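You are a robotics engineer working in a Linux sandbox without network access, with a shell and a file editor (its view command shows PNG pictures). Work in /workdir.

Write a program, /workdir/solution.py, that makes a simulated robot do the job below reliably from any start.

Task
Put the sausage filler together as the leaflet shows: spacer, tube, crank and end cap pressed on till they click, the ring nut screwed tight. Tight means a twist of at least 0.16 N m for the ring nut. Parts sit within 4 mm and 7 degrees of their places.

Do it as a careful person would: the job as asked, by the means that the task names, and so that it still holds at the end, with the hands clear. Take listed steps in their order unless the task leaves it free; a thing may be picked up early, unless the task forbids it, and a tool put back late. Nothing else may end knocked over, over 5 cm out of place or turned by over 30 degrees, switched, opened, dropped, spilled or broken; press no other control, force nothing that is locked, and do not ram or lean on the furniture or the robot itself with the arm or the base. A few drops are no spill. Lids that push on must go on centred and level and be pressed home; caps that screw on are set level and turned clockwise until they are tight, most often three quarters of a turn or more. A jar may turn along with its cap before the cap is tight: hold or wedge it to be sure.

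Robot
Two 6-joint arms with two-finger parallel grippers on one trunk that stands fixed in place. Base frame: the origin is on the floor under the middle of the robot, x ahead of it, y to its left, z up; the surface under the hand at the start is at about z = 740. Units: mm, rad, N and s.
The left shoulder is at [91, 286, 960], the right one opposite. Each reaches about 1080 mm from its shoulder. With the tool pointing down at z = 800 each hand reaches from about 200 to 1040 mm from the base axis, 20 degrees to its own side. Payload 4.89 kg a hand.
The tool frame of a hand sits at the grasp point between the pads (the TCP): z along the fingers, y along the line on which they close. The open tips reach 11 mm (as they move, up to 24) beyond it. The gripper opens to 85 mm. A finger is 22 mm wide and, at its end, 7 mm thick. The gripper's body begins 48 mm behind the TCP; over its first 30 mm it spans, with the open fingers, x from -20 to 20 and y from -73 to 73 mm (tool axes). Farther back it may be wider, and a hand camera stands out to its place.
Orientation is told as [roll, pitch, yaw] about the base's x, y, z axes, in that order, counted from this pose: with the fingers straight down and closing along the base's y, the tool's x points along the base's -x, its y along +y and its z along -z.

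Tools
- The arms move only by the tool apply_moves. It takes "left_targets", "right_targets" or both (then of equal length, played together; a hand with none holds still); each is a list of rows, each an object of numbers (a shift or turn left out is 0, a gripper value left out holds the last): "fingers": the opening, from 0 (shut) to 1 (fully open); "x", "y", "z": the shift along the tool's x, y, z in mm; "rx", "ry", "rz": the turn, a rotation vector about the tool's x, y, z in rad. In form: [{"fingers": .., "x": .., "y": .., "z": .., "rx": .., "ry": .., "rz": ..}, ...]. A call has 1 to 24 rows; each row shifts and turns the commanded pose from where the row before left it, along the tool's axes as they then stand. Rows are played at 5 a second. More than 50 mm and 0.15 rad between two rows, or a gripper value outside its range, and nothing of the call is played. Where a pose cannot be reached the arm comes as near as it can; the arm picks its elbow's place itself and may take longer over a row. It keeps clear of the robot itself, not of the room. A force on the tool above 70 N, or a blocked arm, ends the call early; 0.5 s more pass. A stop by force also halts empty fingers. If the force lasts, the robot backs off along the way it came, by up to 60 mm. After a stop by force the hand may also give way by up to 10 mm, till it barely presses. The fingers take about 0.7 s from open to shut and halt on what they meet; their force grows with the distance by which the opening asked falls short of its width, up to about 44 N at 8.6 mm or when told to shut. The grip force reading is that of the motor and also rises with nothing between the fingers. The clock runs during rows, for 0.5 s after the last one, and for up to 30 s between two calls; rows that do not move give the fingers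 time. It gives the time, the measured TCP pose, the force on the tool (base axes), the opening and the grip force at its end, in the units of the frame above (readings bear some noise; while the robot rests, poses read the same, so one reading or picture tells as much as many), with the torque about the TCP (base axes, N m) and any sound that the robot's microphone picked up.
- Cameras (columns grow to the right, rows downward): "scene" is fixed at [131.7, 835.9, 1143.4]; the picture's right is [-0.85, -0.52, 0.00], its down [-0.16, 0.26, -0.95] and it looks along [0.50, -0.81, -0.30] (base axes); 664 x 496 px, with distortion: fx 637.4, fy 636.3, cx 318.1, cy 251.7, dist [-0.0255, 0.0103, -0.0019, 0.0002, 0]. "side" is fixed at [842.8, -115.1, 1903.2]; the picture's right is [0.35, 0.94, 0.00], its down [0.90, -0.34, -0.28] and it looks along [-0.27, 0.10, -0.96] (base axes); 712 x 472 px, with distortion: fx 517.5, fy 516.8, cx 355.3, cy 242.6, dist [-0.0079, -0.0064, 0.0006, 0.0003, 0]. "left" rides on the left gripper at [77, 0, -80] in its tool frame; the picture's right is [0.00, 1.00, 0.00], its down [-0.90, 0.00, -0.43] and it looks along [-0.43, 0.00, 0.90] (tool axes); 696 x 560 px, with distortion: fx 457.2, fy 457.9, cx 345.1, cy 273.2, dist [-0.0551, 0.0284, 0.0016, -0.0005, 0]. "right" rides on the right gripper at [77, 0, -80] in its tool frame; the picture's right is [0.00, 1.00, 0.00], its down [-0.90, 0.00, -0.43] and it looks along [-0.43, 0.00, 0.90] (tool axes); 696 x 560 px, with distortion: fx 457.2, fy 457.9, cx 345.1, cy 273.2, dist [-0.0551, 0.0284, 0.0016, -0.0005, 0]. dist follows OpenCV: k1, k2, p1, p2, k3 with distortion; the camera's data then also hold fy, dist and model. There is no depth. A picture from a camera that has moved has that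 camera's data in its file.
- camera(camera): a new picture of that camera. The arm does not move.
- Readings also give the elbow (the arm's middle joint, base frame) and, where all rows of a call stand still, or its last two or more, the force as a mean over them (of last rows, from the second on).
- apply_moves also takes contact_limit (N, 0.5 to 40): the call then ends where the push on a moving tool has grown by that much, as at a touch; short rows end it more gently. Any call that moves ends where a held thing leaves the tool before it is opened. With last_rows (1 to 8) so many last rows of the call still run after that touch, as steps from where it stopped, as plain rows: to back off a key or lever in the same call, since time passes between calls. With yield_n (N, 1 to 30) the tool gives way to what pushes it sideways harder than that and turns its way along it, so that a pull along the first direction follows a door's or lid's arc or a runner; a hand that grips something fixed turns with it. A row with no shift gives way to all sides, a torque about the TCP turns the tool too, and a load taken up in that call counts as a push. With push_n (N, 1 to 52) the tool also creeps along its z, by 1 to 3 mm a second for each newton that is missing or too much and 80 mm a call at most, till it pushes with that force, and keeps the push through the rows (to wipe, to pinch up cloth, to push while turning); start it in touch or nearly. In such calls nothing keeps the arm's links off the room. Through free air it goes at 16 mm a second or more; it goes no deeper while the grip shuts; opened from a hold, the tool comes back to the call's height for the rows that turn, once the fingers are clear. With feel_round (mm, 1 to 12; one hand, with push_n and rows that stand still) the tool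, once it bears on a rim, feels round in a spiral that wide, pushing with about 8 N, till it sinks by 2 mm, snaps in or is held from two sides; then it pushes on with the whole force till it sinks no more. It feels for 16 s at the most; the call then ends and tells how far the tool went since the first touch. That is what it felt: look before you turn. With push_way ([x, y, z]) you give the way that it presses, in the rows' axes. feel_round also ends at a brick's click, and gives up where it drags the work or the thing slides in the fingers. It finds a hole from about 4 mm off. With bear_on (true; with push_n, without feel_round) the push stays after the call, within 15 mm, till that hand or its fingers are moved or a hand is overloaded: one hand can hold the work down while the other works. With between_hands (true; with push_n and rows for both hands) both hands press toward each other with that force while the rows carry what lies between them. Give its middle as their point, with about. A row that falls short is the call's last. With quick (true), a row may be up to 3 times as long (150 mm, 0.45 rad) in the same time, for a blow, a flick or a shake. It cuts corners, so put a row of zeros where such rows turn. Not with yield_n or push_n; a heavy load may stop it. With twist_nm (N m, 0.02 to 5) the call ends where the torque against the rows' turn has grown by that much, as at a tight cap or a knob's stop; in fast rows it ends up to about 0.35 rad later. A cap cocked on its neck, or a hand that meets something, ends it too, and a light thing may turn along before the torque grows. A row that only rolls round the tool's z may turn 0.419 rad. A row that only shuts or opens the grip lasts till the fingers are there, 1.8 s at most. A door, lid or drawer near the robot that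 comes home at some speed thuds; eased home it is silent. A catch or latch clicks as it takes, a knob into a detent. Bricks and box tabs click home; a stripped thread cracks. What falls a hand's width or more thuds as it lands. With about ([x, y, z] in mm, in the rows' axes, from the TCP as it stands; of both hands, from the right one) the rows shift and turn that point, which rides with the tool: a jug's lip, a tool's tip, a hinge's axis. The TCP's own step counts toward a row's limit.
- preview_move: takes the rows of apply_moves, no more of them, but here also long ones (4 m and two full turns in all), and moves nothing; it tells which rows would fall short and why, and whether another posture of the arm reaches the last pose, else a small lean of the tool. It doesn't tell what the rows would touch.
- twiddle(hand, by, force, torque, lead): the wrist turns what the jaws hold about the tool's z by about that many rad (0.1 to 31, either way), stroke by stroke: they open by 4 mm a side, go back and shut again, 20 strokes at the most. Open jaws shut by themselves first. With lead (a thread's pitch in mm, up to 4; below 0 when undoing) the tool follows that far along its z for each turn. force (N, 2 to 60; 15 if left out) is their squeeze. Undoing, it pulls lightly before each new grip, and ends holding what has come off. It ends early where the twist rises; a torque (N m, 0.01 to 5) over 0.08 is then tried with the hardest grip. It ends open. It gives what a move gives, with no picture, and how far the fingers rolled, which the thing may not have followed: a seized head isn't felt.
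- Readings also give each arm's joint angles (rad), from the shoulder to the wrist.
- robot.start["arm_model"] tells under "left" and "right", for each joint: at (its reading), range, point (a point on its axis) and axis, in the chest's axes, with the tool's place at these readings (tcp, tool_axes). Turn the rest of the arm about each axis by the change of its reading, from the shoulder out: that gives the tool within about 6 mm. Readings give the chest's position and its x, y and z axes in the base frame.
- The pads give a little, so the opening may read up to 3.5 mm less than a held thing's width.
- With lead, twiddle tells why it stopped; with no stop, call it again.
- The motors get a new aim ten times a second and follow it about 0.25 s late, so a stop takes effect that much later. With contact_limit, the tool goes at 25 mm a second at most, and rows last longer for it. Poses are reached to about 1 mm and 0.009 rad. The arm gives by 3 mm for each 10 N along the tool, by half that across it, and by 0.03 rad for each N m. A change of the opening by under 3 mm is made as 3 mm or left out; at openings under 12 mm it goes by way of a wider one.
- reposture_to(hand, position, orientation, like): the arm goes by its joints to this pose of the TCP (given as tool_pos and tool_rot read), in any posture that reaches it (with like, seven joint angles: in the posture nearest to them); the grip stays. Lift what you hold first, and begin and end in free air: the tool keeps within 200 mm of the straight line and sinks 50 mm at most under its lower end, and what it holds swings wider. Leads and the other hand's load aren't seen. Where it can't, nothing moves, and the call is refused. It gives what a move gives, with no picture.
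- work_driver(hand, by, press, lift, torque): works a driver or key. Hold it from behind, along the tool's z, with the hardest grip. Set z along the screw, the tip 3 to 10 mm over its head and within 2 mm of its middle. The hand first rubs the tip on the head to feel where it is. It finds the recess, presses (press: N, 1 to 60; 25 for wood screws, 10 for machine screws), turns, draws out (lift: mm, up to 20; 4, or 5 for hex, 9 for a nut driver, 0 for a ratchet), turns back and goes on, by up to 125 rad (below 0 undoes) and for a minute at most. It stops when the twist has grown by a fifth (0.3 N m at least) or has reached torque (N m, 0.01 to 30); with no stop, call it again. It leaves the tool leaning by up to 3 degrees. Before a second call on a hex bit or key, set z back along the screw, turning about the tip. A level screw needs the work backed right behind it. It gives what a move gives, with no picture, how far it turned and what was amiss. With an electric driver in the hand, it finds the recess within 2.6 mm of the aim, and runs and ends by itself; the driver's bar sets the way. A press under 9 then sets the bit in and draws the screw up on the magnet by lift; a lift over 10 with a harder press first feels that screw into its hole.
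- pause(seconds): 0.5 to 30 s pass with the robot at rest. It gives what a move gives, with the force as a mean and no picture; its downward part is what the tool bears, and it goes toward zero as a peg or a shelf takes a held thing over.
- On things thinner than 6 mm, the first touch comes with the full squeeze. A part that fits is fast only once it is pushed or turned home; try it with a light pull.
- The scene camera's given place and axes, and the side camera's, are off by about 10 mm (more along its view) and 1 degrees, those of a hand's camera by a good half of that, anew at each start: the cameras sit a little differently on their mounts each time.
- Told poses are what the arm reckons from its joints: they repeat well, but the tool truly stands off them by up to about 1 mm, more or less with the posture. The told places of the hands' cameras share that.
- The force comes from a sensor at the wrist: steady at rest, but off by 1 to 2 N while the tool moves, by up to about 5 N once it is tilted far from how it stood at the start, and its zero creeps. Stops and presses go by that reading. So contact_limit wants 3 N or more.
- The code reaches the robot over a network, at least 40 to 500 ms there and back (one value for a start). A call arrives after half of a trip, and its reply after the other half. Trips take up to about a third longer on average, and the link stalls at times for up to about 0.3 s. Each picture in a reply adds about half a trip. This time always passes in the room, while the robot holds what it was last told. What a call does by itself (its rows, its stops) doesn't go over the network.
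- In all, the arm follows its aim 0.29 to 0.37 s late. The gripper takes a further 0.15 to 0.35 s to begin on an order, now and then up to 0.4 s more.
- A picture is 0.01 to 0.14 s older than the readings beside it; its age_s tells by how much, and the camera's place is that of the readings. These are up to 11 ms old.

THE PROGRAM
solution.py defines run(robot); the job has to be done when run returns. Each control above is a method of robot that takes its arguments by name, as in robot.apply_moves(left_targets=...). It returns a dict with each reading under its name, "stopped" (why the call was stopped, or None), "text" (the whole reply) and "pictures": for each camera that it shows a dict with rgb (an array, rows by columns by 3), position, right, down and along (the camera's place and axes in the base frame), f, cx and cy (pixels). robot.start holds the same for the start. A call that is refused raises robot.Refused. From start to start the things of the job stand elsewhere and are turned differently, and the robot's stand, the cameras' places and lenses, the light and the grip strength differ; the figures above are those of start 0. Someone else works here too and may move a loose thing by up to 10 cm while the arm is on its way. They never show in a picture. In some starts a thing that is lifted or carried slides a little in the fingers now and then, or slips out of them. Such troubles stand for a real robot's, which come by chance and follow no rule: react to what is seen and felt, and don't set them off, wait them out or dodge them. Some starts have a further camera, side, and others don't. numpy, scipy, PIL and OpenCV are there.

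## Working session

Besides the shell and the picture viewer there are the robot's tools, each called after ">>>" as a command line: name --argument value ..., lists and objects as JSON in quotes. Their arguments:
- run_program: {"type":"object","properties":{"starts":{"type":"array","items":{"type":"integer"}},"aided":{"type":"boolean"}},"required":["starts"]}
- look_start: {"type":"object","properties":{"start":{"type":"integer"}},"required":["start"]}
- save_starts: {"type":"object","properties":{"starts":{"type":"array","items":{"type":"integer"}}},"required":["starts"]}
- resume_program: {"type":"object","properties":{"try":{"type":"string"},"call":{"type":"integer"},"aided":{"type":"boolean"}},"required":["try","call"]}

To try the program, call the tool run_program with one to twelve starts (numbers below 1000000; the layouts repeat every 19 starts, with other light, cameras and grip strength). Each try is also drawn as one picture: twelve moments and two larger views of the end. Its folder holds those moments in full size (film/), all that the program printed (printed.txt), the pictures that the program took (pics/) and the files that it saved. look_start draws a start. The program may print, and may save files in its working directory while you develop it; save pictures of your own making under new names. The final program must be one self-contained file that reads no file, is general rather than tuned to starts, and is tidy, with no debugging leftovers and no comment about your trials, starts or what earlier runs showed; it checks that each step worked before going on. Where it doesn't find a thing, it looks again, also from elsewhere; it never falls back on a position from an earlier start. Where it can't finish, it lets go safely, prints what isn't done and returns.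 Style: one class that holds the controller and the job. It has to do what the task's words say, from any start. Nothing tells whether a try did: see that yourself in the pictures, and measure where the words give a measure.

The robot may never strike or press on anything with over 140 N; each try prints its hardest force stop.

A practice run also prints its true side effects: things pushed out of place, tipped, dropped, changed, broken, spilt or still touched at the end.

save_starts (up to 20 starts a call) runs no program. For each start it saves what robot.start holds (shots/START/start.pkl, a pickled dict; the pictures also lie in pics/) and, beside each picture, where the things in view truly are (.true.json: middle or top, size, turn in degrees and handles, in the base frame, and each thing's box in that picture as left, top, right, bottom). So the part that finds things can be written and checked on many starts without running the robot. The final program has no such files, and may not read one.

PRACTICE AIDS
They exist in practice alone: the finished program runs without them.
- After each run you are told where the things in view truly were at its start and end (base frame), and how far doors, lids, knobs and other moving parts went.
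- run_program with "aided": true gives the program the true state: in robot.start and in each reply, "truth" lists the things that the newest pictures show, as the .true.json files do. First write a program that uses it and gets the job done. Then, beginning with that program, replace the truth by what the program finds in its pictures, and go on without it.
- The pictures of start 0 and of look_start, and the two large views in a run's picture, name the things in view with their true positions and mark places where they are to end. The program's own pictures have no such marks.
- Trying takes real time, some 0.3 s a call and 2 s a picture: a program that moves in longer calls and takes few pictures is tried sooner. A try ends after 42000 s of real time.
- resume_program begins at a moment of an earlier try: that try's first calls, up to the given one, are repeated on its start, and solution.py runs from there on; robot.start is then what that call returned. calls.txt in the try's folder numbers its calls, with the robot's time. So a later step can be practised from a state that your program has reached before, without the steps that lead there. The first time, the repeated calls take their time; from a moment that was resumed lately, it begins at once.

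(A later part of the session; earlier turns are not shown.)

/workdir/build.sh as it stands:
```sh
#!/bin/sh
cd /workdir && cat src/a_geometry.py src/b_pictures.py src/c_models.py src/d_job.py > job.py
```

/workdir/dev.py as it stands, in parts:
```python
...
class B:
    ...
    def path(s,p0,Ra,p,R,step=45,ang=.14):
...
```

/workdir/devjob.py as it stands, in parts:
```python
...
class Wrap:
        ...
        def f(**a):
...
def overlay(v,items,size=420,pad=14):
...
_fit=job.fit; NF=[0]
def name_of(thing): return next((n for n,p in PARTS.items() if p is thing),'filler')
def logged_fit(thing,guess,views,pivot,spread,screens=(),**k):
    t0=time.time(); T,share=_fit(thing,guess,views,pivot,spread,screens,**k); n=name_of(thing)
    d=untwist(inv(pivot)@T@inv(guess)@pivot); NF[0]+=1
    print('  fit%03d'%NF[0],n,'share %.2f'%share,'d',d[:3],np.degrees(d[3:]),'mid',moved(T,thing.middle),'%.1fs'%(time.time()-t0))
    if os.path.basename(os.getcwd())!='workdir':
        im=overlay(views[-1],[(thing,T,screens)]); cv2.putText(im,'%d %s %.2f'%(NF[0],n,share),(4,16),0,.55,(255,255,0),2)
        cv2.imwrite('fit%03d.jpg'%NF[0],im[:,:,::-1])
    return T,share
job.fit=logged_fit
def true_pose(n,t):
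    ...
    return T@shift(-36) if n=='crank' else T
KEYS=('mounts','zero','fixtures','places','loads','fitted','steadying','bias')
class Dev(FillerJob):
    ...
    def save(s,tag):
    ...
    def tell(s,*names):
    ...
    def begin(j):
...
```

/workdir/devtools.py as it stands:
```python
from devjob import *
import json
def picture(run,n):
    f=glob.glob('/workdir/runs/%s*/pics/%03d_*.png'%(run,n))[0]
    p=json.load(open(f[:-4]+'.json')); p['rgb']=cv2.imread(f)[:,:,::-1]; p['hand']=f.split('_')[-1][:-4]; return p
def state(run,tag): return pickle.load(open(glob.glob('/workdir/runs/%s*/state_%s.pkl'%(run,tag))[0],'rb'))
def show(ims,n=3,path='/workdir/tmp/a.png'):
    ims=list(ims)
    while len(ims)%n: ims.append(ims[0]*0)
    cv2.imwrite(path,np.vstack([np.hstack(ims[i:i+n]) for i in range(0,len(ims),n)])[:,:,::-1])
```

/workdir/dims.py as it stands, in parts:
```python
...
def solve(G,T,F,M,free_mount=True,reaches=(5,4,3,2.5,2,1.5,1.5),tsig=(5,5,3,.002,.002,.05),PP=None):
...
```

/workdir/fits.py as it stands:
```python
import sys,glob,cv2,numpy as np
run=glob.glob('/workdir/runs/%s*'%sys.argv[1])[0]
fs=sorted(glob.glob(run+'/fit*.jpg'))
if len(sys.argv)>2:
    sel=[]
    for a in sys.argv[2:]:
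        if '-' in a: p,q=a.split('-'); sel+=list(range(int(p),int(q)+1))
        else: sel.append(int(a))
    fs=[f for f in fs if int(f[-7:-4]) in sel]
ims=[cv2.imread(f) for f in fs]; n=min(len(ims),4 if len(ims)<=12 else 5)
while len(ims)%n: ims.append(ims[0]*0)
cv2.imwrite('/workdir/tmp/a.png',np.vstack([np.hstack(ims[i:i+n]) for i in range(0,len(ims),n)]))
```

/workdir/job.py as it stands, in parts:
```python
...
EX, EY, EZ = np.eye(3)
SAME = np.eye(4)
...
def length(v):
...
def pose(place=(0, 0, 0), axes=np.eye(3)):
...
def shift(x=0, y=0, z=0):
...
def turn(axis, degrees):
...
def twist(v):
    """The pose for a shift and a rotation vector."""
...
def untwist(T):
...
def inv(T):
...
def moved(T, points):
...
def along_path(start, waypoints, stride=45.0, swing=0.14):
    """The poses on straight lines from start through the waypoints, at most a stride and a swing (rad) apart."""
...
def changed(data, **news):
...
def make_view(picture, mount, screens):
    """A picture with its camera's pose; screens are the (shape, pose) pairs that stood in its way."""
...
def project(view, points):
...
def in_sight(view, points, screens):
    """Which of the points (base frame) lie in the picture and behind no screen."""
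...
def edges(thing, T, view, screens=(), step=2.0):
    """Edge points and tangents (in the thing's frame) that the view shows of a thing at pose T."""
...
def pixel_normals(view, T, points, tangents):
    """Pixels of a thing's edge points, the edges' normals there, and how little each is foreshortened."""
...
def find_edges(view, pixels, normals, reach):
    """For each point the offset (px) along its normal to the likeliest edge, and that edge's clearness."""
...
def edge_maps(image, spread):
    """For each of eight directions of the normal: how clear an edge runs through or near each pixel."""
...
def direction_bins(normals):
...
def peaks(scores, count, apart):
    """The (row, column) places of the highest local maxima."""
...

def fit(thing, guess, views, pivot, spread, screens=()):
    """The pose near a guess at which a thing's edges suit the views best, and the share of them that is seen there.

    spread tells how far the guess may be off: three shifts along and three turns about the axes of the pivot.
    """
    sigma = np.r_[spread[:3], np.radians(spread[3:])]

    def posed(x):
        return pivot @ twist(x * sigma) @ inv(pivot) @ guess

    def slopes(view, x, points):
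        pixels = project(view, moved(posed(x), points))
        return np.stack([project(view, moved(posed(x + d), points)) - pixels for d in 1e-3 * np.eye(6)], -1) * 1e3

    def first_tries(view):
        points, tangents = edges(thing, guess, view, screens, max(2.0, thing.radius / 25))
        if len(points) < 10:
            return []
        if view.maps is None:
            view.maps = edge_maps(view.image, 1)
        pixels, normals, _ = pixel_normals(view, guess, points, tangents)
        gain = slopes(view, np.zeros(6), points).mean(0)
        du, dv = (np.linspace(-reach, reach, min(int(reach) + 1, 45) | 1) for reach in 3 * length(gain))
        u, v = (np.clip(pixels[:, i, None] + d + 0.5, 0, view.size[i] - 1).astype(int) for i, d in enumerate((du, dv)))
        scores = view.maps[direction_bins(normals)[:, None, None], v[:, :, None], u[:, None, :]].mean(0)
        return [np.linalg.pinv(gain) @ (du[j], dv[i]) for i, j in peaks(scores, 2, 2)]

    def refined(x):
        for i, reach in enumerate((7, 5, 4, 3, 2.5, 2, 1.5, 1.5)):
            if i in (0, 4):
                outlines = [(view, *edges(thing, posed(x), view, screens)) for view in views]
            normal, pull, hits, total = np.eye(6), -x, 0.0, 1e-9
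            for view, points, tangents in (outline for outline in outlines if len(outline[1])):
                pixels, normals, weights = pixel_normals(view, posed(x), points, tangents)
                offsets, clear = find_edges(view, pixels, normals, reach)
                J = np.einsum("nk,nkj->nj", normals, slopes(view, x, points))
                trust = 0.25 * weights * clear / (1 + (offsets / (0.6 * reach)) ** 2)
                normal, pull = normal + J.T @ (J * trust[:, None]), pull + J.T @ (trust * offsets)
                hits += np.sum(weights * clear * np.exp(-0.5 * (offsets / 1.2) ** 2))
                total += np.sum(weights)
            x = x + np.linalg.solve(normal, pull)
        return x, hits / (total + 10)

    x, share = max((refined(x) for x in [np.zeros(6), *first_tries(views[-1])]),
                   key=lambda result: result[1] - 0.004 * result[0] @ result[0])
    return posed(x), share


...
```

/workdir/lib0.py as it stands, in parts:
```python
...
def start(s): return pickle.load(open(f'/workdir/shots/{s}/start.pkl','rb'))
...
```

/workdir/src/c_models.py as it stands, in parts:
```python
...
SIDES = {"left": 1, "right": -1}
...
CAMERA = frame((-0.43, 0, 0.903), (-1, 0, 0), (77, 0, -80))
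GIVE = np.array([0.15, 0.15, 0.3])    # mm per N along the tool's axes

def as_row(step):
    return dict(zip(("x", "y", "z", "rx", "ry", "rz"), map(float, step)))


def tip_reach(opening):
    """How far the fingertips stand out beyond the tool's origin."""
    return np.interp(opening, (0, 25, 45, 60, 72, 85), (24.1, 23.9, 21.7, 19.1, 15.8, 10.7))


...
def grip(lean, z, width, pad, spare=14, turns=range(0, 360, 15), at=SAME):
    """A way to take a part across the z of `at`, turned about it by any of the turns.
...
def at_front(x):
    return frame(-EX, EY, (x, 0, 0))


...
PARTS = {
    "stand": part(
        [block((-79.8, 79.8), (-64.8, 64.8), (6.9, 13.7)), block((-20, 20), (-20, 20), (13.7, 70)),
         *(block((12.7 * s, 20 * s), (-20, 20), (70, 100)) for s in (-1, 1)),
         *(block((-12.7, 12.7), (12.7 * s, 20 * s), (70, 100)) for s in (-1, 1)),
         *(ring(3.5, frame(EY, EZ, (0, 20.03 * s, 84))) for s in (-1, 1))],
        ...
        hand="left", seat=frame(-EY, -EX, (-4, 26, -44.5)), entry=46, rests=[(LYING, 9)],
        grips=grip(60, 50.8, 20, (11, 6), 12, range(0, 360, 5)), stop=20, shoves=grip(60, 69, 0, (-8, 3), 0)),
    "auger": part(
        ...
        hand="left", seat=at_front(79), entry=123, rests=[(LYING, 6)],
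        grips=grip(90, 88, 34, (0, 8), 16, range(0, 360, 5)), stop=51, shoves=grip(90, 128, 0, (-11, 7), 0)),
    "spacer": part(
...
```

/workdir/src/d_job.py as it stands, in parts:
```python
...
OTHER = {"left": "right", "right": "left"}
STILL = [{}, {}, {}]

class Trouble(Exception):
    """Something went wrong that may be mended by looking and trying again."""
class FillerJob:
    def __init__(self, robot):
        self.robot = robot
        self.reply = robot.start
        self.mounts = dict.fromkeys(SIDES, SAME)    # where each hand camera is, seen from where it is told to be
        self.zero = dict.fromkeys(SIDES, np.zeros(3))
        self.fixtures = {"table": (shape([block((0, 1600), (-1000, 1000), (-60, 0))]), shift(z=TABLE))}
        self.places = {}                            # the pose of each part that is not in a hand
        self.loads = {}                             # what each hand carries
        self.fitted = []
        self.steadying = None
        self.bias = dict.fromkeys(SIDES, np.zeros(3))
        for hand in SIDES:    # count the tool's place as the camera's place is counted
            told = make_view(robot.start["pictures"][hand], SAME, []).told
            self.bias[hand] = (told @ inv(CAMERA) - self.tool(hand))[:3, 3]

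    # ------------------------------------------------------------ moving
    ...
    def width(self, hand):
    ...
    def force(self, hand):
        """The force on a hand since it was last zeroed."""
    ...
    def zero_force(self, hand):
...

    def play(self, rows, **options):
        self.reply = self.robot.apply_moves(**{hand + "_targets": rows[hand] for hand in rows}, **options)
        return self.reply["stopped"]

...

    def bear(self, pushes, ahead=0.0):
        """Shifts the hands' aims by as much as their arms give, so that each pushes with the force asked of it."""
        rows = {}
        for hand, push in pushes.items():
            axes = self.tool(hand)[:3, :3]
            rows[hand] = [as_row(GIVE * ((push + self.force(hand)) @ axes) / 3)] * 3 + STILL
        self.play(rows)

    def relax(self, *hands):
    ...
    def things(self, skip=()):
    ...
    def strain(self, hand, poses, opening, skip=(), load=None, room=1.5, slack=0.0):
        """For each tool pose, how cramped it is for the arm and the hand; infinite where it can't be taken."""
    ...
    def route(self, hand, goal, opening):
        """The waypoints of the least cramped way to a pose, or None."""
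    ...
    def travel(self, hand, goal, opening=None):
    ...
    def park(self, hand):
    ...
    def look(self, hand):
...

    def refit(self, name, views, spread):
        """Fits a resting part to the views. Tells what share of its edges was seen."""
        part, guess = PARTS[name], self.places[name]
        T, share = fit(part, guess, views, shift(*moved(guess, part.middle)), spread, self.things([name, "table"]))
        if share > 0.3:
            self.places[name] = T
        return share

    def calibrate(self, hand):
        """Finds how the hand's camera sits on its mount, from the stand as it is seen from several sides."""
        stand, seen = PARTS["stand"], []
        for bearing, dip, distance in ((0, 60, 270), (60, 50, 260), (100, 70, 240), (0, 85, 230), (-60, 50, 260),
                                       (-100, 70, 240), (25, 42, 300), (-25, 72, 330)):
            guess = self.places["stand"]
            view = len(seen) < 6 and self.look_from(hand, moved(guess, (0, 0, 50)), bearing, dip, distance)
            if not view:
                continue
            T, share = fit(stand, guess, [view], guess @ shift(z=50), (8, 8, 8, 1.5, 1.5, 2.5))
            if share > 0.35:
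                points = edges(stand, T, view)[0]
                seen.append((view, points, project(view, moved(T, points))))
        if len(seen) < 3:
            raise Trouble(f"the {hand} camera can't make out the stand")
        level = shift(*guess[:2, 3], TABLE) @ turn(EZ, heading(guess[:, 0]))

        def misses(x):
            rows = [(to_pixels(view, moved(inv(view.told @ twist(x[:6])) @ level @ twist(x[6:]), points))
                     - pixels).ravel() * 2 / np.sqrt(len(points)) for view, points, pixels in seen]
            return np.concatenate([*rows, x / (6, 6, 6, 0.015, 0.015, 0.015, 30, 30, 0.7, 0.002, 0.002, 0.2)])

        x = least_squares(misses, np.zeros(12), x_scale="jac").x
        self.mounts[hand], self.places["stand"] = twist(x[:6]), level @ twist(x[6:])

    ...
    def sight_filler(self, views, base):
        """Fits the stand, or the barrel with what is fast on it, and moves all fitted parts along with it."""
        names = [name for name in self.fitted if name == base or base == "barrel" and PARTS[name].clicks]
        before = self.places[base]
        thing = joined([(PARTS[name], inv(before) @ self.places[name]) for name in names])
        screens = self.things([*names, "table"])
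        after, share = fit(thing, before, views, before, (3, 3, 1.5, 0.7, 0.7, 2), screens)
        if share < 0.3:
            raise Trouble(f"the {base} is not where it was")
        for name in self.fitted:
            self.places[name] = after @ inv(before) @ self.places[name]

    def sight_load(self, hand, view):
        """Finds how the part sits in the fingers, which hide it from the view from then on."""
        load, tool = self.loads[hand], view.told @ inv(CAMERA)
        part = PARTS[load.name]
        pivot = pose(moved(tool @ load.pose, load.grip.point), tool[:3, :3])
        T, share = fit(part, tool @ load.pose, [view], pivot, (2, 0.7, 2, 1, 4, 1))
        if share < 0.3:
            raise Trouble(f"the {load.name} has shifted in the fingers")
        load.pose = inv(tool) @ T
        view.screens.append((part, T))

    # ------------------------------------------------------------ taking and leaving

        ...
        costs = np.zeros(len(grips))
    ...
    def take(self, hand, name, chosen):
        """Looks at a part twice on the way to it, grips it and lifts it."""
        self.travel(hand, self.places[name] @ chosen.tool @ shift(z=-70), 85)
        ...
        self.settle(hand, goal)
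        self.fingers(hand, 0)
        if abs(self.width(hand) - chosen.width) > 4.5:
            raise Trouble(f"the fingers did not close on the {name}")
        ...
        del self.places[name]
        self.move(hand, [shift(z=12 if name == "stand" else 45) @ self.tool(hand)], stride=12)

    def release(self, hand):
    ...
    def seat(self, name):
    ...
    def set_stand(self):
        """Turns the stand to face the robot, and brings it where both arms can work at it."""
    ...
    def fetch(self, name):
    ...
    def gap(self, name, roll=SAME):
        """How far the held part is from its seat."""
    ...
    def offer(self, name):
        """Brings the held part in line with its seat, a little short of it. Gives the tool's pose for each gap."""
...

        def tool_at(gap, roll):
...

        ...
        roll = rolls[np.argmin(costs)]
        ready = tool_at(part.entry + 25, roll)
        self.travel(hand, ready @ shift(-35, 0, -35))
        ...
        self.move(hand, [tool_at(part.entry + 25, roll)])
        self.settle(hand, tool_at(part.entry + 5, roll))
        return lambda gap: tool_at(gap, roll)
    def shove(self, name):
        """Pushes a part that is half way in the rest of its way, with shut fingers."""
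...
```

```bash
cd /workdir
python - <<'E'
s=open('src/b_pictures.py').read()
a=s.index('def fit(')
s=s[:a]+'''def fit(thing, guess, views, pivot, spread, screens=()):
    """The pose near a guess at which a thing's edges suit the views best, and the share of them that is seen there.

    spread tells how far the guess may be off: three shifts along and three turns about the axes of the pivot. The
    thing may also look a little bigger or smaller than its model, so that its size counts for little as a distance.
    """
    sigma = np.r_[spread[:3], np.radians(spread[3:]), min(0.008, 0.25 / thing.radius)]

    def posed(x):
        return pivot @ twist(x[:6] * sigma[:6]) @ inv(pivot) @ guess

    def swollen(x):
        gain = x[6] * sigma[6]
        return posed(x) @ pose(-gain * thing.middle, (1 + gain) * np.eye(3))

    def slopes(view, x, points):
        pixels = project(view, moved(swollen(x), points))
        return np.stack([project(view, moved(swollen(x + d), points)) - pixels for d in 1e-3 * np.eye(7)], -1) * 1e3

    def first_tries(view):
        points, tangents = edges(thing, guess, view, screens, max(2.0, thing.radius / 25))
        if len(points) < 10:
            return []
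        if view.maps is None:
            view.maps = edge_maps(view.image, 1)
        pixels, normals, _ = pixel_normals(view, guess, points, tangents)
        gain = slopes(view, np.zeros(7), points).mean(0)
        du, dv = (np.linspace(-reach, reach, min(int(reach) + 1, 45) | 1) for reach in 3 * length(gain))
        u, v = (np.clip(pixels[:, i, None] + d + 0.5, 0, view.size[i] - 1).astype(int) for i, d in enumerate((du, dv)))
        scores = view.maps[direction_bins(normals)[:, None, None], v[:, :, None], u[:, None, :]].mean(0)
        return [np.linalg.pinv(gain) @ (du[j], dv[i]) for i, j in peaks(scores, 2, 2)]

    def refined(x):
        for i, reach in enumerate((8, 6, 4, 3, 2.5, 2, 1.5, 1.5)):
            if i in (0, 4):
                outlines = [(view, *edges(thing, posed(x), view, screens)) for view in views]
            normal, pull, shares = np.eye(7), -x, []
            for view, points, tangents in (outline for outline in outlines if len(outline[1]) > 10):
                pixels, normals, weights = pixel_normals(view, swollen(x), points, tangents)
                offsets, clear = find_edges(view, pixels, normals, reach)
                J = np.einsum("nk,nkj->nj", normals, slopes(view, x, points))
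                trust = weights * clear / (1 + (offsets / (0.6 * reach)) ** 2) * 25 / (100 + weights.sum())
                normal, pull = normal + J.T @ (J * trust[:, None]), pull + J.T @ (trust * offsets)
                shares.append(np.sum(weights * clear * np.exp(-0.5 * (offsets / 1.2) ** 2)) / (weights.sum() + 5))
            x = x + np.linalg.solve(normal, pull)
        return x, shares or [0.0]

    x, shares = max((refined(x) for x in [np.zeros(7), *first_tries(views[-1])]),
                    key=lambda result: np.mean(result[1]) - 0.004 * result[0] @ result[0])
    return Data(pose=posed(x), swollen=swollen(x), share=min(shares))


'''
open('src/b_pictures.py','w').write(s)

s=open('src/c_models.py').read()
s=s.replace("grips=grip(60, 50.8, 20, (11, 6), 12, range(0, 360, 5))","grips=grip(60, 50.6, 20, (11, 6), 12, (0,))")
s=s.replace("grips=grip(90, 88, 34, (0, 8), 16, range(0, 360, 5))","grips=grip(90, 87, 34, (0, 8), 16, (-20, -10, 0, 10, 20))")
open('src/c_models.py','w').write(s)

s=open('src/d_job.py').read()
s=s.replace('''        self.bias = dict.fromkeys(SIDES, np.zeros(3))
        for hand in SIDES:    # count the tool's place as the camera's place is counted
            told = make_view(robot.start["pictures"][hand], SAME, []).told
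            self.bias[hand] = (told @ inv(CAMERA) - self.tool(hand))[:3, 3]
''','''        self.lenses = {hand: make_view(robot.start["pictures"][hand], SAME, []) for hand in SIDES}
        self.aims = {hand: self.lenses[hand].told @ inv(CAMERA) for hand in SIDES}
        self.bias = {hand: self.aims[hand][:3, 3] - robot.start[hand + "_tool_pos"] for hand in SIDES}
''')
a=s.index('    def play('); b=s.index('    def bear(')
s=s[:a]+'''    def play(self, steps, opening=None, **options):
        """Plays a list of steps for each hand, and keeps track of where the hands are told to be."""
        rows = {hand + "_targets": [dict(zip(("x", "y", "z", "rx", "ry", "rz"), map(float, step)))
                                    for step in steps[hand]] for hand in steps}
        for hand in steps if opening is not None else ():
            rows[hand + "_targets"][0]["fingers"] = min(opening / 85, 1.0)
        self.reply = self.robot.apply_moves(**rows, **options)
        for hand in steps:
            for step in steps[hand]:
                self.aims[hand] = self.aims[hand] @ twist(step)
            miss = untwist(inv(self.aims[hand]) @ self.tool(hand))
            lost = self.reply["stopped"] or "push_n" in options or length(miss[:3]) > 2 or length(miss[3:]) > 0.02
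            self.aims[hand] = self.aims[hand] @ twist(miss * (1.0 if lost else 0.3))
        return self.reply["stopped"]

    def fingers(self, hand, opening):
        self.play({hand: STILL[:1]}, opening)

    def move(self, hand, waypoints, opening=None, stride=45.0, swing=0.14, then=(), **options):
        """Goes through the waypoints in straight lines. Tells whether a limit among the options ended the move."""
        poses = [self.aims[hand], *along_path(self.aims[hand], waypoints, stride, swing)]
        steps = [untwist(inv(a) @ b) for a, b in zip(poses, poses[1:])] + list(then)
        for first in range(0, len(steps), 24):
            stopped = self.play({hand: steps[first:first + 24]}, None if first else opening, **options)
            if stopped and not options:
                raise Trouble(f"the {hand} arm was stopped ({stopped})")
            if stopped:
                return True
        return False

    def settle(self, hand, goal):
        """Goes gently to a pose, and takes the force there as zero."""
        self.move(hand, [goal], stride=15, then=STILL)
        self.zero_force(hand)

'''+s[b:]
s=s.replace('''        rows = {}
        for hand, push in pushes.items():
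            axes = self.tool(hand)[:3, :3]
            rows[hand] = [as_row(GIVE * ((push + self.force(hand)) @ axes) / 3)] * 3 + STILL
        self.play(rows)
''','''        steps = {}
        for hand, push in pushes.items():
            lacking = (push + self.force(hand)) @ self.tool(hand)[:3, :3]
            steps[hand] = [np.r_[GIVE * lacking / 3, 0, 0, 0]] * 3 + STILL
        self.play(steps)
        self.aims.update({hand: self.tool(hand) for hand in pushes})
''').replace("def bear(self, pushes, ahead=0.0):","def bear(self, pushes):")
s=s.replace("STILL = [{}, {}, {}]","STILL = [np.zeros(6)] * 3")
s=s.replace('''    def refit(self''','''    def peek(self, hand, like, thing, T, point, aside=False):
        """Takes a close picture of a point of a thing, with the tool turned like the given pose or well aside of it."""
        swings = [(axis, degrees) for axis in (EX, EY, EX + EY, EX - EY) for degrees in (-50, -35, 35, 50)]
        load, opening = self.loads.get(hand), self.width(hand) if hand in self.loads else 85
        around = moved(T, thing.cloud)
        around = around[np.argsort(length(around - point))[:150:3]]
        screens = [item for item in self.things(["table"]) if item[1] is not T]
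        goals, costs = [], []
        for (axis, degrees), distance in itertools.product(swings if aside else [(EX, 0)], (180, 220, 270)):
            eye = pose(point, (like @ CAMERA)[:3, :3]) @ turn(axis, degrees) @ shift(z=-distance)
            goals.append(eye @ inv(CAMERA))
            blockers = [(PARTS[load.name], goals[-1] @ load.pose)] if load else []
            seen = in_sight(changed(self.lenses[hand], eye=eye), around, screens + blockers).mean()
            costs.append(3 * (1 - seen) + distance / 200 - abs(degrees) / 40 + 2 * max(eye[2, 2] + 0.5, 0))
        costs = costs + self.strain(hand, goals, opening, load=load, room=6)
        for i in np.argsort(costs)[:3]:
            waypoints = costs[i] < np.inf and self.route(hand, goals[i], opening)
            if waypoints:
                self.move(hand, waypoints, None if load else 85)
                return [self.look(hand)]
        return []

    def refit(self''')
s=s.replace('''        T, share = fit(part, guess, views, shift(*moved(guess, part.middle)), spread, self.things([name, "table"]))
        if share > 0.3:
            self.places[name] = T
        return share
''','''        found = fit(part, guess, views, shift(*moved(guess, part.middle)), spread, self.things([name, "table"]))
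        if found.share > 0.3:
            self.places[name] = found.pose
        return found.share
''')
s=s.replace('''            T, share = fit(stand, guess, [view], guess @ shift(z=50), (8, 8, 8, 1.5, 1.5, 2.5))
            if share > 0.35:
                points = edges(stand, T, view)[0]
                seen.append((view, points, project(view, moved(T, points))))
''','''            found = fit(stand, guess, [view], guess @ shift(z=50), (8, 8, 8, 1.5, 1.5, 2.5))
            if found.share > 0.35:
                points = edges(stand, found.pose, view)[0]
                seen.append((view, points, project(view, moved(found.swollen, points))))
''')
s=s.replace('''        after, share = fit(thing, before, views, before, (3, 3, 1.5, 0.7, 0.7, 2), screens)
        if share < 0.3:
            raise Trouble(f"the {base} is not where it was")
        for name in self.fitted:
            self.places[name] = after @ inv(before) @ self.places[name]
''','''        found = fit(thing, before, views, before, (3, 3, 1, 0.5, 0.5, 2), screens)
        if found.share < 0.3:
            raise Trouble(f"the {base} is not where it was")
        for name in self.fitted:
            self.places[name] = found.pose @ inv(before) @ self.places[name]
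''')
a=s.index('    def sight_load('); b=s.index('    # ------------------------------------------------------------ taking')
s=s[:a]+'''    def sight_load(self, hand, views):
        """Finds how the part sits in the fingers. From then on it hides from the views what is behind it."""
        load, tool = self.loads[hand], views[-1].told @ inv(CAMERA)
        part = PARTS[load.name]
        pivot = pose(moved(tool @ load.pose, load.grip.point), tool[:3, :3])
        found = fit(part, tool @ load.pose, views[-1:], pivot, (1, 0.7, 1, 0.7, 3, 0.7))
        if found.share < 0.3:
            raise Trouble(f"the {load.name} has shifted in the fingers")
        load.pose = inv(tool) @ found.pose
        for view in views:
            view.screens.append((part, view.told @ inv(CAMERA) @ load.pose))

'''+s[b:]
a=s.index('        """Looks at a part twice'); b=s.index('        self.fingers(hand, 0)\n        if abs(')
s=s[:a]+'''        """Looks at a part from two sides on the way to it, grips it and lifts it."""
        part, T = PARTS[name], self.places[name]
        views = self.peek(hand, T @ chosen.tool, part, T, moved(T, part.middle), aside=True)
        if views and self.refit(name, views, (4, 4, 1.5, 3, 3, 4)) < 0.3:
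            raise Trouble(f"the {name} is not where it was")
        self.travel(hand, self.places[name] @ chosen.tool @ shift(z=-50))
        if self.refit(name, [*views, self.look(hand)], (2.5, 2.5, 2, 4, 4, 4)) < 0.3:
            raise Trouble(f"the {name} is not where it was")
        goal = self.places[name] @ chosen.tool
        self.move(hand, [goal @ shift(z=-40)], chosen.opening, then=STILL)
        if self.move(hand, [goal], stride=4.5, contact_limit=7):
            raise Trouble(f"the fingers met something on their way to the {name}")
'''+s[b:]
a=s.index('        ready = tool_at('); b=s.index('        self.settle(hand, tool_at(part.entry + 5')
s=s[:a]+'''        base = "stand" if name in ("barrel", "lock pin") else "barrel"
        mouth = moved(self.seat(name), (0, 0, min(part.entry, 25) if name != "auger" else part.entry))
        views = [view for aside in (True, False)
                 for view in self.peek(hand, tool_at(0, roll), PARTS[base], self.places[base], mouth, aside)]
        self.sight_load(hand, views)
        self.sight_filler(views, base)
        self.travel(hand, tool_at(part.entry + 20, roll))
'''+s[b:]
s=s.replace("self.move(hand, [shift(z=12 if name == \"stand\" else 45) @ self.tool(hand)], stride=12)","self.move(hand, [shift(z=12 if name == \"stand\" else 45) @ goal], stride=12)")
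open('src/d_job.py','w').write(s)
s=open('src/c_models.py').read()
a=s.index('def as_row'); b=s.index('def tip_reach')
open('src/c_models.py','w').write(s[:a]+s[b:])
s=open('devjob.py').read()
s=s.replace("T,share=_fit(thing,guess,views,pivot,spread,screens,**k); n=name_of(thing)","f=_fit(thing,guess,views,pivot,spread,screens,**k); T,share=f.pose,f.share; n=name_of(thing)")
s=s.replace("'mid',moved(T,thing.middle),","'mid',moved(T,thing.middle),'swell %.3f'%(np.linalg.norm(f.swollen[:3,0])-1),")
s=s.replace("im=overlay(views[-1],[(thing,T,screens)]);","im=overlay(views[-1],[(thing,T,screens)])\n        if len(views)>1: im[-150:,:150]=overlay(views[0],[(thing,T,screens)],150)\n       ")
s=s.replace("    return T,share\n","    return f\n").replace("'steadying','bias')","'steadying','bias','aims')")
open('devjob.py','w').write(s)
E
./build.sh; cat > solution.py <<'E'
import sys; sys.path.insert(0,'/workdir')
from devjob import *
def run(robot):
    j=Dev(robot); j.begin(); j.save('seen')
    j.set_stand(); j.save('stand')
    j.park('left')
    j.fetch('barrel'); at=j.offer('barrel')
    j.robot.loud=True
    j.move('right',[at(-3)],stride=2,contact_limit=6); print('gap',j.gap('barrel'))
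    j.release('right'); j.fitted.append('barrel'); j.sight_filler([j.look('right')],'barrel'); print(inv(j.places['stand'])@j.places['barrel']); j.tell('barrel','stand')
    j.park('right')
    j.save('barrel')
    for n in ('lock pin','auger'):
        j.fetch(n); at=j.offer(n); j.save('offered '+n)
        j.move('left',[at(PARTS[n].stop)],stride=3,contact_limit=6); print('gap',j.gap(n))
        j.release('left'); j.refit(n,[j.look('left')],(2,2,2,3,3,3)); j.tell(n)
        print('gap',j.shove(n)); j.fitted.append(n); j.look('left'); j.tell(n,'barrel')
        j.save(n)
E
python -c "import devjob"; python - <<'E'
import json,numpy as np
for s in range(19):
    t={}
    for c in ('side','scene','left','right'):
        for x in json.load(open(f'/workdir/shots/{s}/pics/000_{c}.true.json'))['things']: t[x['name']]=x
    o=[]
    for n,tr in (('lock pin','green tray'),('feed auger','green tray'),('filler barrel','orange tray')):
        if n not in t: continue
        a=np.radians(t[tr]['yaw']+90); d=np.array(t[n]['centre'][:2])-t[tr]['centre'][:2]
        o+=[round(d[0]*np.cos(a)+d[1]*np.sin(a),1),round(-d[0]*np.sin(a)+d[1]*np.cos(a),1),t[n]['yaw']-t[tr]['yaw'],'|']
    print(s,*o)
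E
```

```text
0 -93.1 -60.4 0.0 | 103.9 -8.8 90.0 | 90.0 55.4 1.0 |
1 -91.9 -60.9 0.0 | 104.6 -8.5 90.0 | 90.0 54.9 1.0 |
2 -93.3 -60.2 0.0 | 104.6 -9.5 90.0 | 89.1 56.1 2.0 |
3 -93.1 -59.4 0.0 | 104.8 -9.8 90.0 | 90.0 56.0 1.0 |
4 -93.0 -59.0 0.0 | 105.0 -10.0 90.0 | 90.1 55.2 1.0 |Traceback (most recent call last):
  File "<stdin>", line 9, in <module>
KeyError: 'orange tray'
```

>>> run_program --starts '[8]' --aided true

```text
start 8: the program ran to its end; ended at 231 s after 115 calls; force stops 0; side effects: none; picture: runs/009_start8/film.png
truly, at the start (base frame, mm): filler stand middle [673.0, -73.0, 790.0], turned -164.0 degrees; filler barrel middle [797.0, -324.0, 807.0], turned -87.0 degrees; lock pin middle [605.0, 164.0, 763.0], turned -93.0 degrees; feed auger middle [805.0, 206.0, 767.0], turned -3.0 degrees; thrust collar middle [572.0, -363.0, 749.0], turned -102.0 degrees; feed hopper middle [796.0, -463.0, 768.0], turned -162.0 degrees; meat pusher middle [686.0, -462.0, 789.0], turned 125.0 degrees; star spacer middle [687.0, 289.0, 752.0], turned -37.0 degrees; sausage tube middle [703.0, 155.0, 782.0], turned -93.0 degrees; ring nut middle [575.0, 291.0, 759.0], turned -175.0 degrees; hand crank middle [683.0, -359.0, 774.0], turned -89.0 degrees; end cap middle [647.0, -562.0, 749.0], turned 48.0 degrees; green tray middle [701.0, 220.0, 754.0], turned -93.0 degrees; orange tray middle [708.0, -382.0, 755.0], turned -89.0 degrees
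truly, at the end (base frame, mm): filler stand middle [618.0, -29.0, 790.0], turned -90.0 degrees; filler barrel middle [619.0, -34.0, 875.0], turned -89.0 degrees; lock pin middle [611.0, -29.0, 823.0], turned -90.0 degrees; feed auger middle [619.0, -49.0, 867.0], turned 0.0 degrees; thrust collar middle [572.0, -363.0, 749.0], turned -102.0 degrees; feed hopper middle [796.0, -463.0, 768.0], turned -162.0 degrees; meat pusher middle [686.0, -462.0, 789.0], turned 125.0 degrees; star spacer middle [686.0, 290.0, 752.0], turned -37.0 degrees; sausage tube middle [702.0, 155.0, 782.0], turned -93.0 degrees; ring nut middle [574.0, 291.0, 759.0], turned -175.0 degrees; hand crank middle [683.0, -359.0, 774.0], turned -89.0 degrees; end cap middle [647.0, -562.0, 749.0], turned 48.0 degrees; green tray middle [700.0, 220.0, 754.0], turned -93.0 degrees; orange tray middle [708.0, -382.0, 755.0], turned -89.0 degrees; sausage filler leaflet middle [1002.0, -181.0, 873.0], turned -90.0 degrees
er share 0.60 d [ 1.43 -0.64 -0.58] [-0.29  0.02 -0.48] mid [804.53 205.59 766.9 ] swell 0.003 0.2s
  #94 t188.3 l 4  [795.7, 229.8, 820.9] F [-0.31, -0.08, 0.53] T [0.01, -0.04, 0.02] w 49.9  
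  #95 t191.0 l 9 {'contact_limit': 7} [802.2, 229.3, 781.8] F [-0.6, -0.3, 0.7] T [0.03, -0.02, 0.01] w 49.9  
  #96 t192.9 l 1  [802.4, 229.2, 782.3] F [0.35, -0.37, 1.03] T [0.06, 0.01, 0.01] w 33.9  
  #97 t194.6 l 4  [802.6, 229.3, 826.0] F [-0.3, -0.2, -1.6] T [0.04, -0.02, -0.01] w 33.9  
  #98 t197.6 l 8  [642.8, 48.8, 939.6] F [0.8, -0.7, -4.7] T [-0.09, 0.07, -0.09] w 33.9  
  #100 t201.0 l 9  [576.7, 27.0, 981.6] F [-0.9, 0.1, -0.4] T [0.0, 0.04, 0.01] w 33.9  
  fit027 auger share 0.59 d [-0.27 -0.36 -1.1 ] [0.   0.38 0.16] mid [581.36   4.16 968.22] swell 0.001 0.1s
  fit028 filler share 0.52 d [-1.17  1.14 -0.38] [-0.07 -0.18  0.67] mid [618.99 -33.72 875.55] swell 0.001 0.2s
  #102 t204.2 l 6  [612.4, 117.9, 881.5] F [-1.0, -0.1, -0.5] T [0.03, 0.01, 0.04] w 33.9  
  #103 t206.1 l 5  [612.4, 103.1, 882.6] F [-1.2, -0.05, -0.31] T [0.03, 0.02, 0.01] w 33.9  
== saved offered auger call 103 t 206.1
  #104 t211.8 l 24 {'contact_limit': 6} [613.7, 31.6, 883.2] F [-0.8, 0.6, -1.5] T [-0.03, 0.05, -0.01] w 33.9  
  #105 t213.2 l 2 {'contact_limit': 6} [613.9, 25.0, 883.3] F [-1.2, -0.1, -1.6] T [0.09, 0.02, 0.03] w 33.9  
gap 50.380640488464024
  #106 t215.1 l 1  [613.9, 25.1, 883.3] F [-1.55, 0.06, 0.18] T [-0.03, -0.02, 0.0] w 49.9  
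  #107 t216.6 l 3  [598.2, 24.7, 926.1] F [-0.5, -0.2, 1.4] T [0.01, 0.07, 0.02] w 49.9  
  fit029 auger share 0.75 d [-0.03  2.68 -0.92] [-3.4  -0.06 -0.79] mid [618.62   4.31 868.71] swell 0.001 0.1s
  truth auger [619.0, 4.0, 868.0] yaw -26.0 tilt 85 [842.0, 893.0]
  #109 t218.9 l 1  [598.1, 24.7, 926.1] F [-0.57, -0.02, 1.59] T [-0.03, 0.07, 0.0] w 0.0  
  #110 t220.9 l 4  [608.1, 91.4, 884.3] F [-1.3, 0.1, 2.1] T [-0.02, 0.09, 0.0] w 0.0  
  #111 t222.6 l 4  [608.8, 84.0, 884.2] F [-0.95, 0.08, 1.94] T [-0.07, 0.12, -0.01] w 0.0  
  #112 t228.4 l 24 {'contact_limit': 8} [609.6, 25.4, 884.6] F [-1.6, 3.7, 2.5] T [-0.01, 0.05, 0.02] w 0.0  
  #113 t229.6 l 1 {'contact_limit': 8} [609.9, 24.7, 885.6] F [-2.1, 8.9, 5.1] T [0.12, 0.15, 0.08] w 0.0  
  #114 t230.7 l 1  [609.7, 36.6, 882.9] F [-1.7, -0.2, 2.4] T [0.02, 0.03, 0.01] w 0.0  
gap -1.3591067742754603
  truth auger [619.0, -49.0, 867.0] yaw 0.0 tilt 90 [848.0, 886.0]
  truth barrel [619.0, -34.0, 875.0] yaw -89.0 tilt 90 [811.0, 938.0]
== saved auger call 115 t 230.7
```

```bash
cd /workdir && sed -n '/saved seen/,$p' runs/009_start8/printed.txt | cut -c1-170; python fits.py 009 17-40
```

```text
== saved seen call 31 t 62.8
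  fit013 stand share 0.71 d [1.22 0.44 0.11] [ 0.5   0.04 -0.12] mid [673.7  -73.29 789.84] swell -0.000 0.2s
  fit014 stand share 0.68 d [-0.19 -0.12 -0.06] [-0.2  -0.03  0.15] mid [673.51 -73.41 789.78] swell -0.001 0.4s
  #43 t89.0 r 7 {'contact_limit': 4} [618.7, -29.4, 822.3] F [0.2, -0.5, -23.9] T [0.06, -0.01, 0.03] w 40.0 stopped in row 7 (right hand): CONTACT 
== saved stand call 45 t 92.3
  fit015 barrel share 0.85 d [ 0.2  -1.97 -0.8 ] [ 0.12  0.15 -1.36] mid [ 797.2  -325.97  807.2 ] swell -0.000 0.2s
  fit016 barrel share 0.80 d [ 0.44  1.38 -0.84] [-0.02 -0.1  -0.07] mid [ 797.63 -324.59  806.37] swell 0.005 0.3s
  fit017 barrel share 0.73 d [-0.25 -0.29 -0.85] [-0.   -0.18  0.04] mid [620.44 -29.12 924.88] swell 0.001 0.1s
  fit018 filler share 0.67 d [-0.92 -0.13 -0.31] [0.12 0.32 0.04] mid [619.22 -29.55 789.06] swell 0.000 0.3s
  #61 t127.6 r 18 {'contact_limit': 6} [618.5, -37.3, 925.8] F [0.6, -0.8, -1.9] T [0.12, 0.08, 0.03] w 40.0 stopped in row 18 (right hand): CONTACT 
gap 1.1776656744397158
  #62 t129.3 r 1  [618.8, -36.7, 925.8] F [0.23, -0.63, 0.05] T [0.1, 0.03, 0.01] w 64.3  
  #63 t130.8 r 3  [618.7, -35.7, 970.9] F [0.7, -0.1, -0.4] T [0.02, 0.06, -0.01] w 64.3  
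  fit019 filler share 0.84 d [-0.94 -0.81  0.02] [-0.26  0.03 -0.1 ] mid [619.12 -33.18 875.24] swell 0.000 0.2s
[[  1.     0.     0.     4.52]
 [ -0.     1.    -0.01   0.72]
 [ -0.     0.01   1.   129.68]
 [  0.     0.     0.     1.  ]]
  truth barrel [619.0, -32.0, 875.0] yaw -89.0 tilt 90 [811.0, 938.0]
  truth stand [618.0, -29.0, 790.0] yaw -90.0 tilt 0 [740.0, 840.0]
  #65 t134.7 r 11  [498.8, -398.8, 1021.6] F [1.0, 0.0, 0.1] T [0.02, 0.12, 0.01] w 64.3  
== saved barrel call 65 t 134.7
  #66 t137.8 l 9  [621.8, 197.7, 836.4] F [0.1, -1.1, -1.5] T [0.05, -0.03, -0.04] w 85.1  
  fit020 lock pin share 0.68 d [-0.45 -0.08  0.83] [0.01 0.13 0.77] mid [604.55 163.92 763.83] swell 0.002 0.1s
  #68 t141.2 l 9  [562.9, 165.5, 828.2] F [-0.7, 0.0, 2.0] T [0.01, 0.12, 0.01] w 85.1  
  fit021 lock pin share 0.64 d [ 0.14 -0.89 -0.95] [-0.01 -0.27 -0.16] mid [604.68 163.04 762.88] swell 0.004 0.1s
  #70 t144.1 l 4  [567.7, 164.9, 818.7] F [-1.11, -0.44, 1.87] T [0.1, 0.1, 0.1] w 32.3  
  #71 t146.9 l 9 {'contact_limit': 7} [587.0, 164.0, 784.4] F [-1.2, -0.2, 2.1] T [0.03, 0.06, 0.05] w 32.3  
  #72 t148.4 l 1  [587.8, 164.6, 784.3] F [-1.26, -0.47, 1.98] T [0.05, 0.03, 0.05] w 20.0  
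  #73 t150.1 l 4  [587.5, 163.6, 829.4] F [-1.3, -0.4, 1.8] T [0.04, 0.04, 0.03] w 20.0  
  #74 t152.8 l 7  [551.6, 59.1, 951.6] F [-1.2, -0.4, -0.5] T [0.04, -0.19, 0.04] w 20.0  
  #76 t156.1 l 9  [545.4, -61.2, 912.3] F [-1.1, 0.6, 2.0] T [-0.18, 0.17, -0.07] w 20.0  
  fit022 lock pin share 0.68 d [ 0.46 -0.19 -0.93] [ 0.17 -0.02  0.3 ] mid [561.81 -54.13 892.34] swell 0.005 0.1s
  fit023 filler share 0.57 d [ 2.37 -0.96  0.66] [ 0.14 -0.27  0.17] mid [616.97 -30.69 789.73] swell 0.002 0.3s
  #78 t158.7 l 3  [527.9, -37.6, 844.0] F [-1.6, 0.7, 2.1] T [-0.2, 0.09, -0.08] w 20.0  
  #79 t160.6 l 5  [542.7, -37.6, 843.7] F [-1.56, 0.25, 2.19] T [-0.15, 0.06, -0.05] w 20.0  
== saved offered lock pin call 79 t 160.6
  #80 t163.7 l 11 {'contact_limit': 6} [574.0, -37.0, 843.9] F [-2.4, 0.8, 2.2] T [-0.26, 0.04, -0.13] w 20.0  
gap 19.886639094086895
  #81 t165.2 l 1  [573.9, -37.0, 843.8] F [-2.13, 0.85, 1.98] T [-0.21, 0.01, -0.11] w 32.0  
  #82 t166.8 l 3  [551.6, -50.8, 880.7] F [-1.4, 0.3, 2.0] T [-0.14, 0.1, -0.06] w 32.0  
  fit024 lock pin share 0.84 d [-2.04  0.33 -1.7 ] [ 0.01 -3.84  0.07] mid [588.11 -29.93 822.15] swell 0.002 0.1s
  truth lock pin [591.0, -28.0, 822.0] yaw -89.0 tilt 94 [808.0, 836.0]
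  #84 t169.0 l 1  [551.7, -50.7, 880.6] F [-1.43, 0.26, 1.8] T [-0.17, 0.1, -0.07] w 0.0  
  #85 t170.7 l 3  [522.5, -34.4, 838.6] F [-0.8, 0.4, 2.6] T [-0.15, 0.21, -0.02] w 0.0  
  #86 t172.4 l 4  [530.0, -34.3, 838.7] F [-0.96, -0.13, 2.15] T [-0.11, 0.12, -0.02] w 0.0  
  #87 t176.1 l 13 {'contact_limit': 8} [556.8, -34.8, 839.8] F [-2.7, 0.4, 2.1] T [-0.14, 0.1, -0.04] w 0.0 stopped in row 13 (left hand): CONTACT 
  #88 t177.2 l 1  [541.7, -34.3, 837.4] F [-0.9, 0.2, 1.6] T [-0.08, 0.14, 0.0] w 0.0  
gap -0.16712541903119416
  truth lock pin [611.0, -29.0, 823.0] yaw -89.0 tilt 92 [809.0, 836.0]
  truth barrel [619.0, -33.0, 875.0] yaw -89.0 tilt 90 [811.0, 938.0]
== saved lock pin call 89 t 177.2
  #90 t182.4 l 18  [704.3, 211.8, 831.4] F [-2.2, 0.5, 2.4] T [-0.13, 0.22, -0.08] w 84.8  
  fit025 auger share 0.81 d [-1.9   0.24  0.48] [ 0.02 -0.    0.91] mid [803.1  206.24 767.48] swell 0.001 0.1s
  #92 t185.9 l 9  [792.7, 229.2, 830.8] F [-0.7, -0.2, 0.3] T [0.03, -0.04, 0.01] w 84.8  
  fit026 auger share 0.60 d [ 1.43 -0.64 -0.58] [-0.29  0.02 -0.48] mid [804.53 205.59 766.9 ] swell 0.003 0.2s
  #94 t188.3 l 4  [795.7, 229.8, 820.9] F [-0.31, -0.08, 0.53] T [0.01, -0.04, 0.02] w 49.9  
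  #95 t191.0 l 9 {'contact_limit': 7} [802.2, 229.3, 781.8] F [-0.6, -0.3, 0.7] T [0.03, -0.02, 0.01] w 49.9  
  #96 t192.9 l 1  [802.4, 229.2, 782.3] F [0.35, -0.37, 1.03] T [0.06, 0.01, 0.01] w 33.9  
  #97 t194.6 l 4  [802.6, 229.3, 826.0] F [-0.3, -0.2, -1.6] T [0.04, -0.02, -0.01] w 33.9  
  #98 t197.6 l 8  [642.8, 48.8, 939.6] F [0.8, -0.7, -4.7] T [-0.09, 0.07, -0.09] w 33.9  
  #100 t201.0 l 9  [576.7, 27.0, 981.6] F [-0.9, 0.1, -0.4] T [0.0, 0.04, 0.01] w 33.9  
  fit027 auger share 0.59 d [-0.27 -0.36 -1.1 ] [0.   0.38 0.16] mid [581.36   4.16 968.22] swell 0.001 0.1s
  fit028 filler share 0.52 d [-1.17  1.14 -0.38] [-0.07 -0.18  0.67] mid [618.99 -33.72 875.55] swell 0.001 0.2s
  #102 t204.2 l 6  [612.4, 117.9, 881.5] F [-1.0, -0.1, -0.5] T [0.03, 0.01, 0.04] w 33.9  
  #103 t206.1 l 5  [612.4, 103.1, 882.6] F [-1.2, -0.05, -0.31] T [0.03, 0.02, 0.01] w 33.9  
== saved offered auger call 103 t 206.1
  #104 t211.8 l 24 {'contact_limit': 6} [613.7, 31.6, 883.2] F [-0.8, 0.6, -1.5] T [-0.03, 0.05, -0.01] w 33.9  
  #105 t213.2 l 2 {'contact_limit': 6} [613.9, 25.0, 883.3] F [-1.2, -0.1, -1.6] T [0.09, 0.02, 0.03] w 33.9  
gap 50.380640488464024
  #106 t215.1 l 1  [613.9, 25.1, 883.3] F [-1.55, 0.06, 0.18] T [-0.03, -0.02, 0.0] w 49.9  
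  #107 t216.6 l 3  [598.2, 24.7, 926.1] F [-0.5, -0.2, 1.4] T [0.01, 0.07, 0.02] w 49.9  
  fit029 auger share 0.75 d [-0.03  2.68 -0.92] [-3.4  -0.06 -0.79] mid [618.62   4.31 868.71] swell 0.001 0.1s
  truth auger [619.0, 4.0, 868.0] yaw -26.0 tilt 85 [842.0, 893.0]
  #109 t218.9 l 1  [598.1, 24.7, 926.1] F [-0.57, -0.02, 1.59] T [-0.03, 0.07, 0.0] w 0.0  
  #110 t220.9 l 4  [608.1, 91.4, 884.3] F [-1.3, 0.1, 2.1] T [-0.02, 0.09, 0.0] w 0.0  
  #111 t222.6 l 4  [608.8, 84.0, 884.2] F [-0.95, 0.08, 1.94] T [-0.07, 0.12, -0.01] w 0.0  
  #112 t228.4 l 24 {'contact_limit': 8} [609.6, 25.4, 884.6] F [-1.6, 3.7, 2.5] T [-0.01, 0.05, 0.02] w 0.0  
  #113 t229.6 l 1 {'contact_limit': 8} [609.9, 24.7, 885.6] F [-2.1, 8.9, 5.1] T [0.12, 0.15, 0.08] w 0.0  
  #114 t230.7 l 1  [609.7, 36.6, 882.9] F [-1.7, -0.2, 2.4] T [0.02, 0.03, 0.01] w 0.0  
gap -1.3591067742754603
  truth auger [619.0, -49.0, 867.0] yaw 0.0 tilt 90 [848.0, 886.0]
  truth barrel [619.0, -34.0, 875.0] yaw -89.0 tilt 90 [811.0, 938.0]
== saved auger call 115 t 230.7
```

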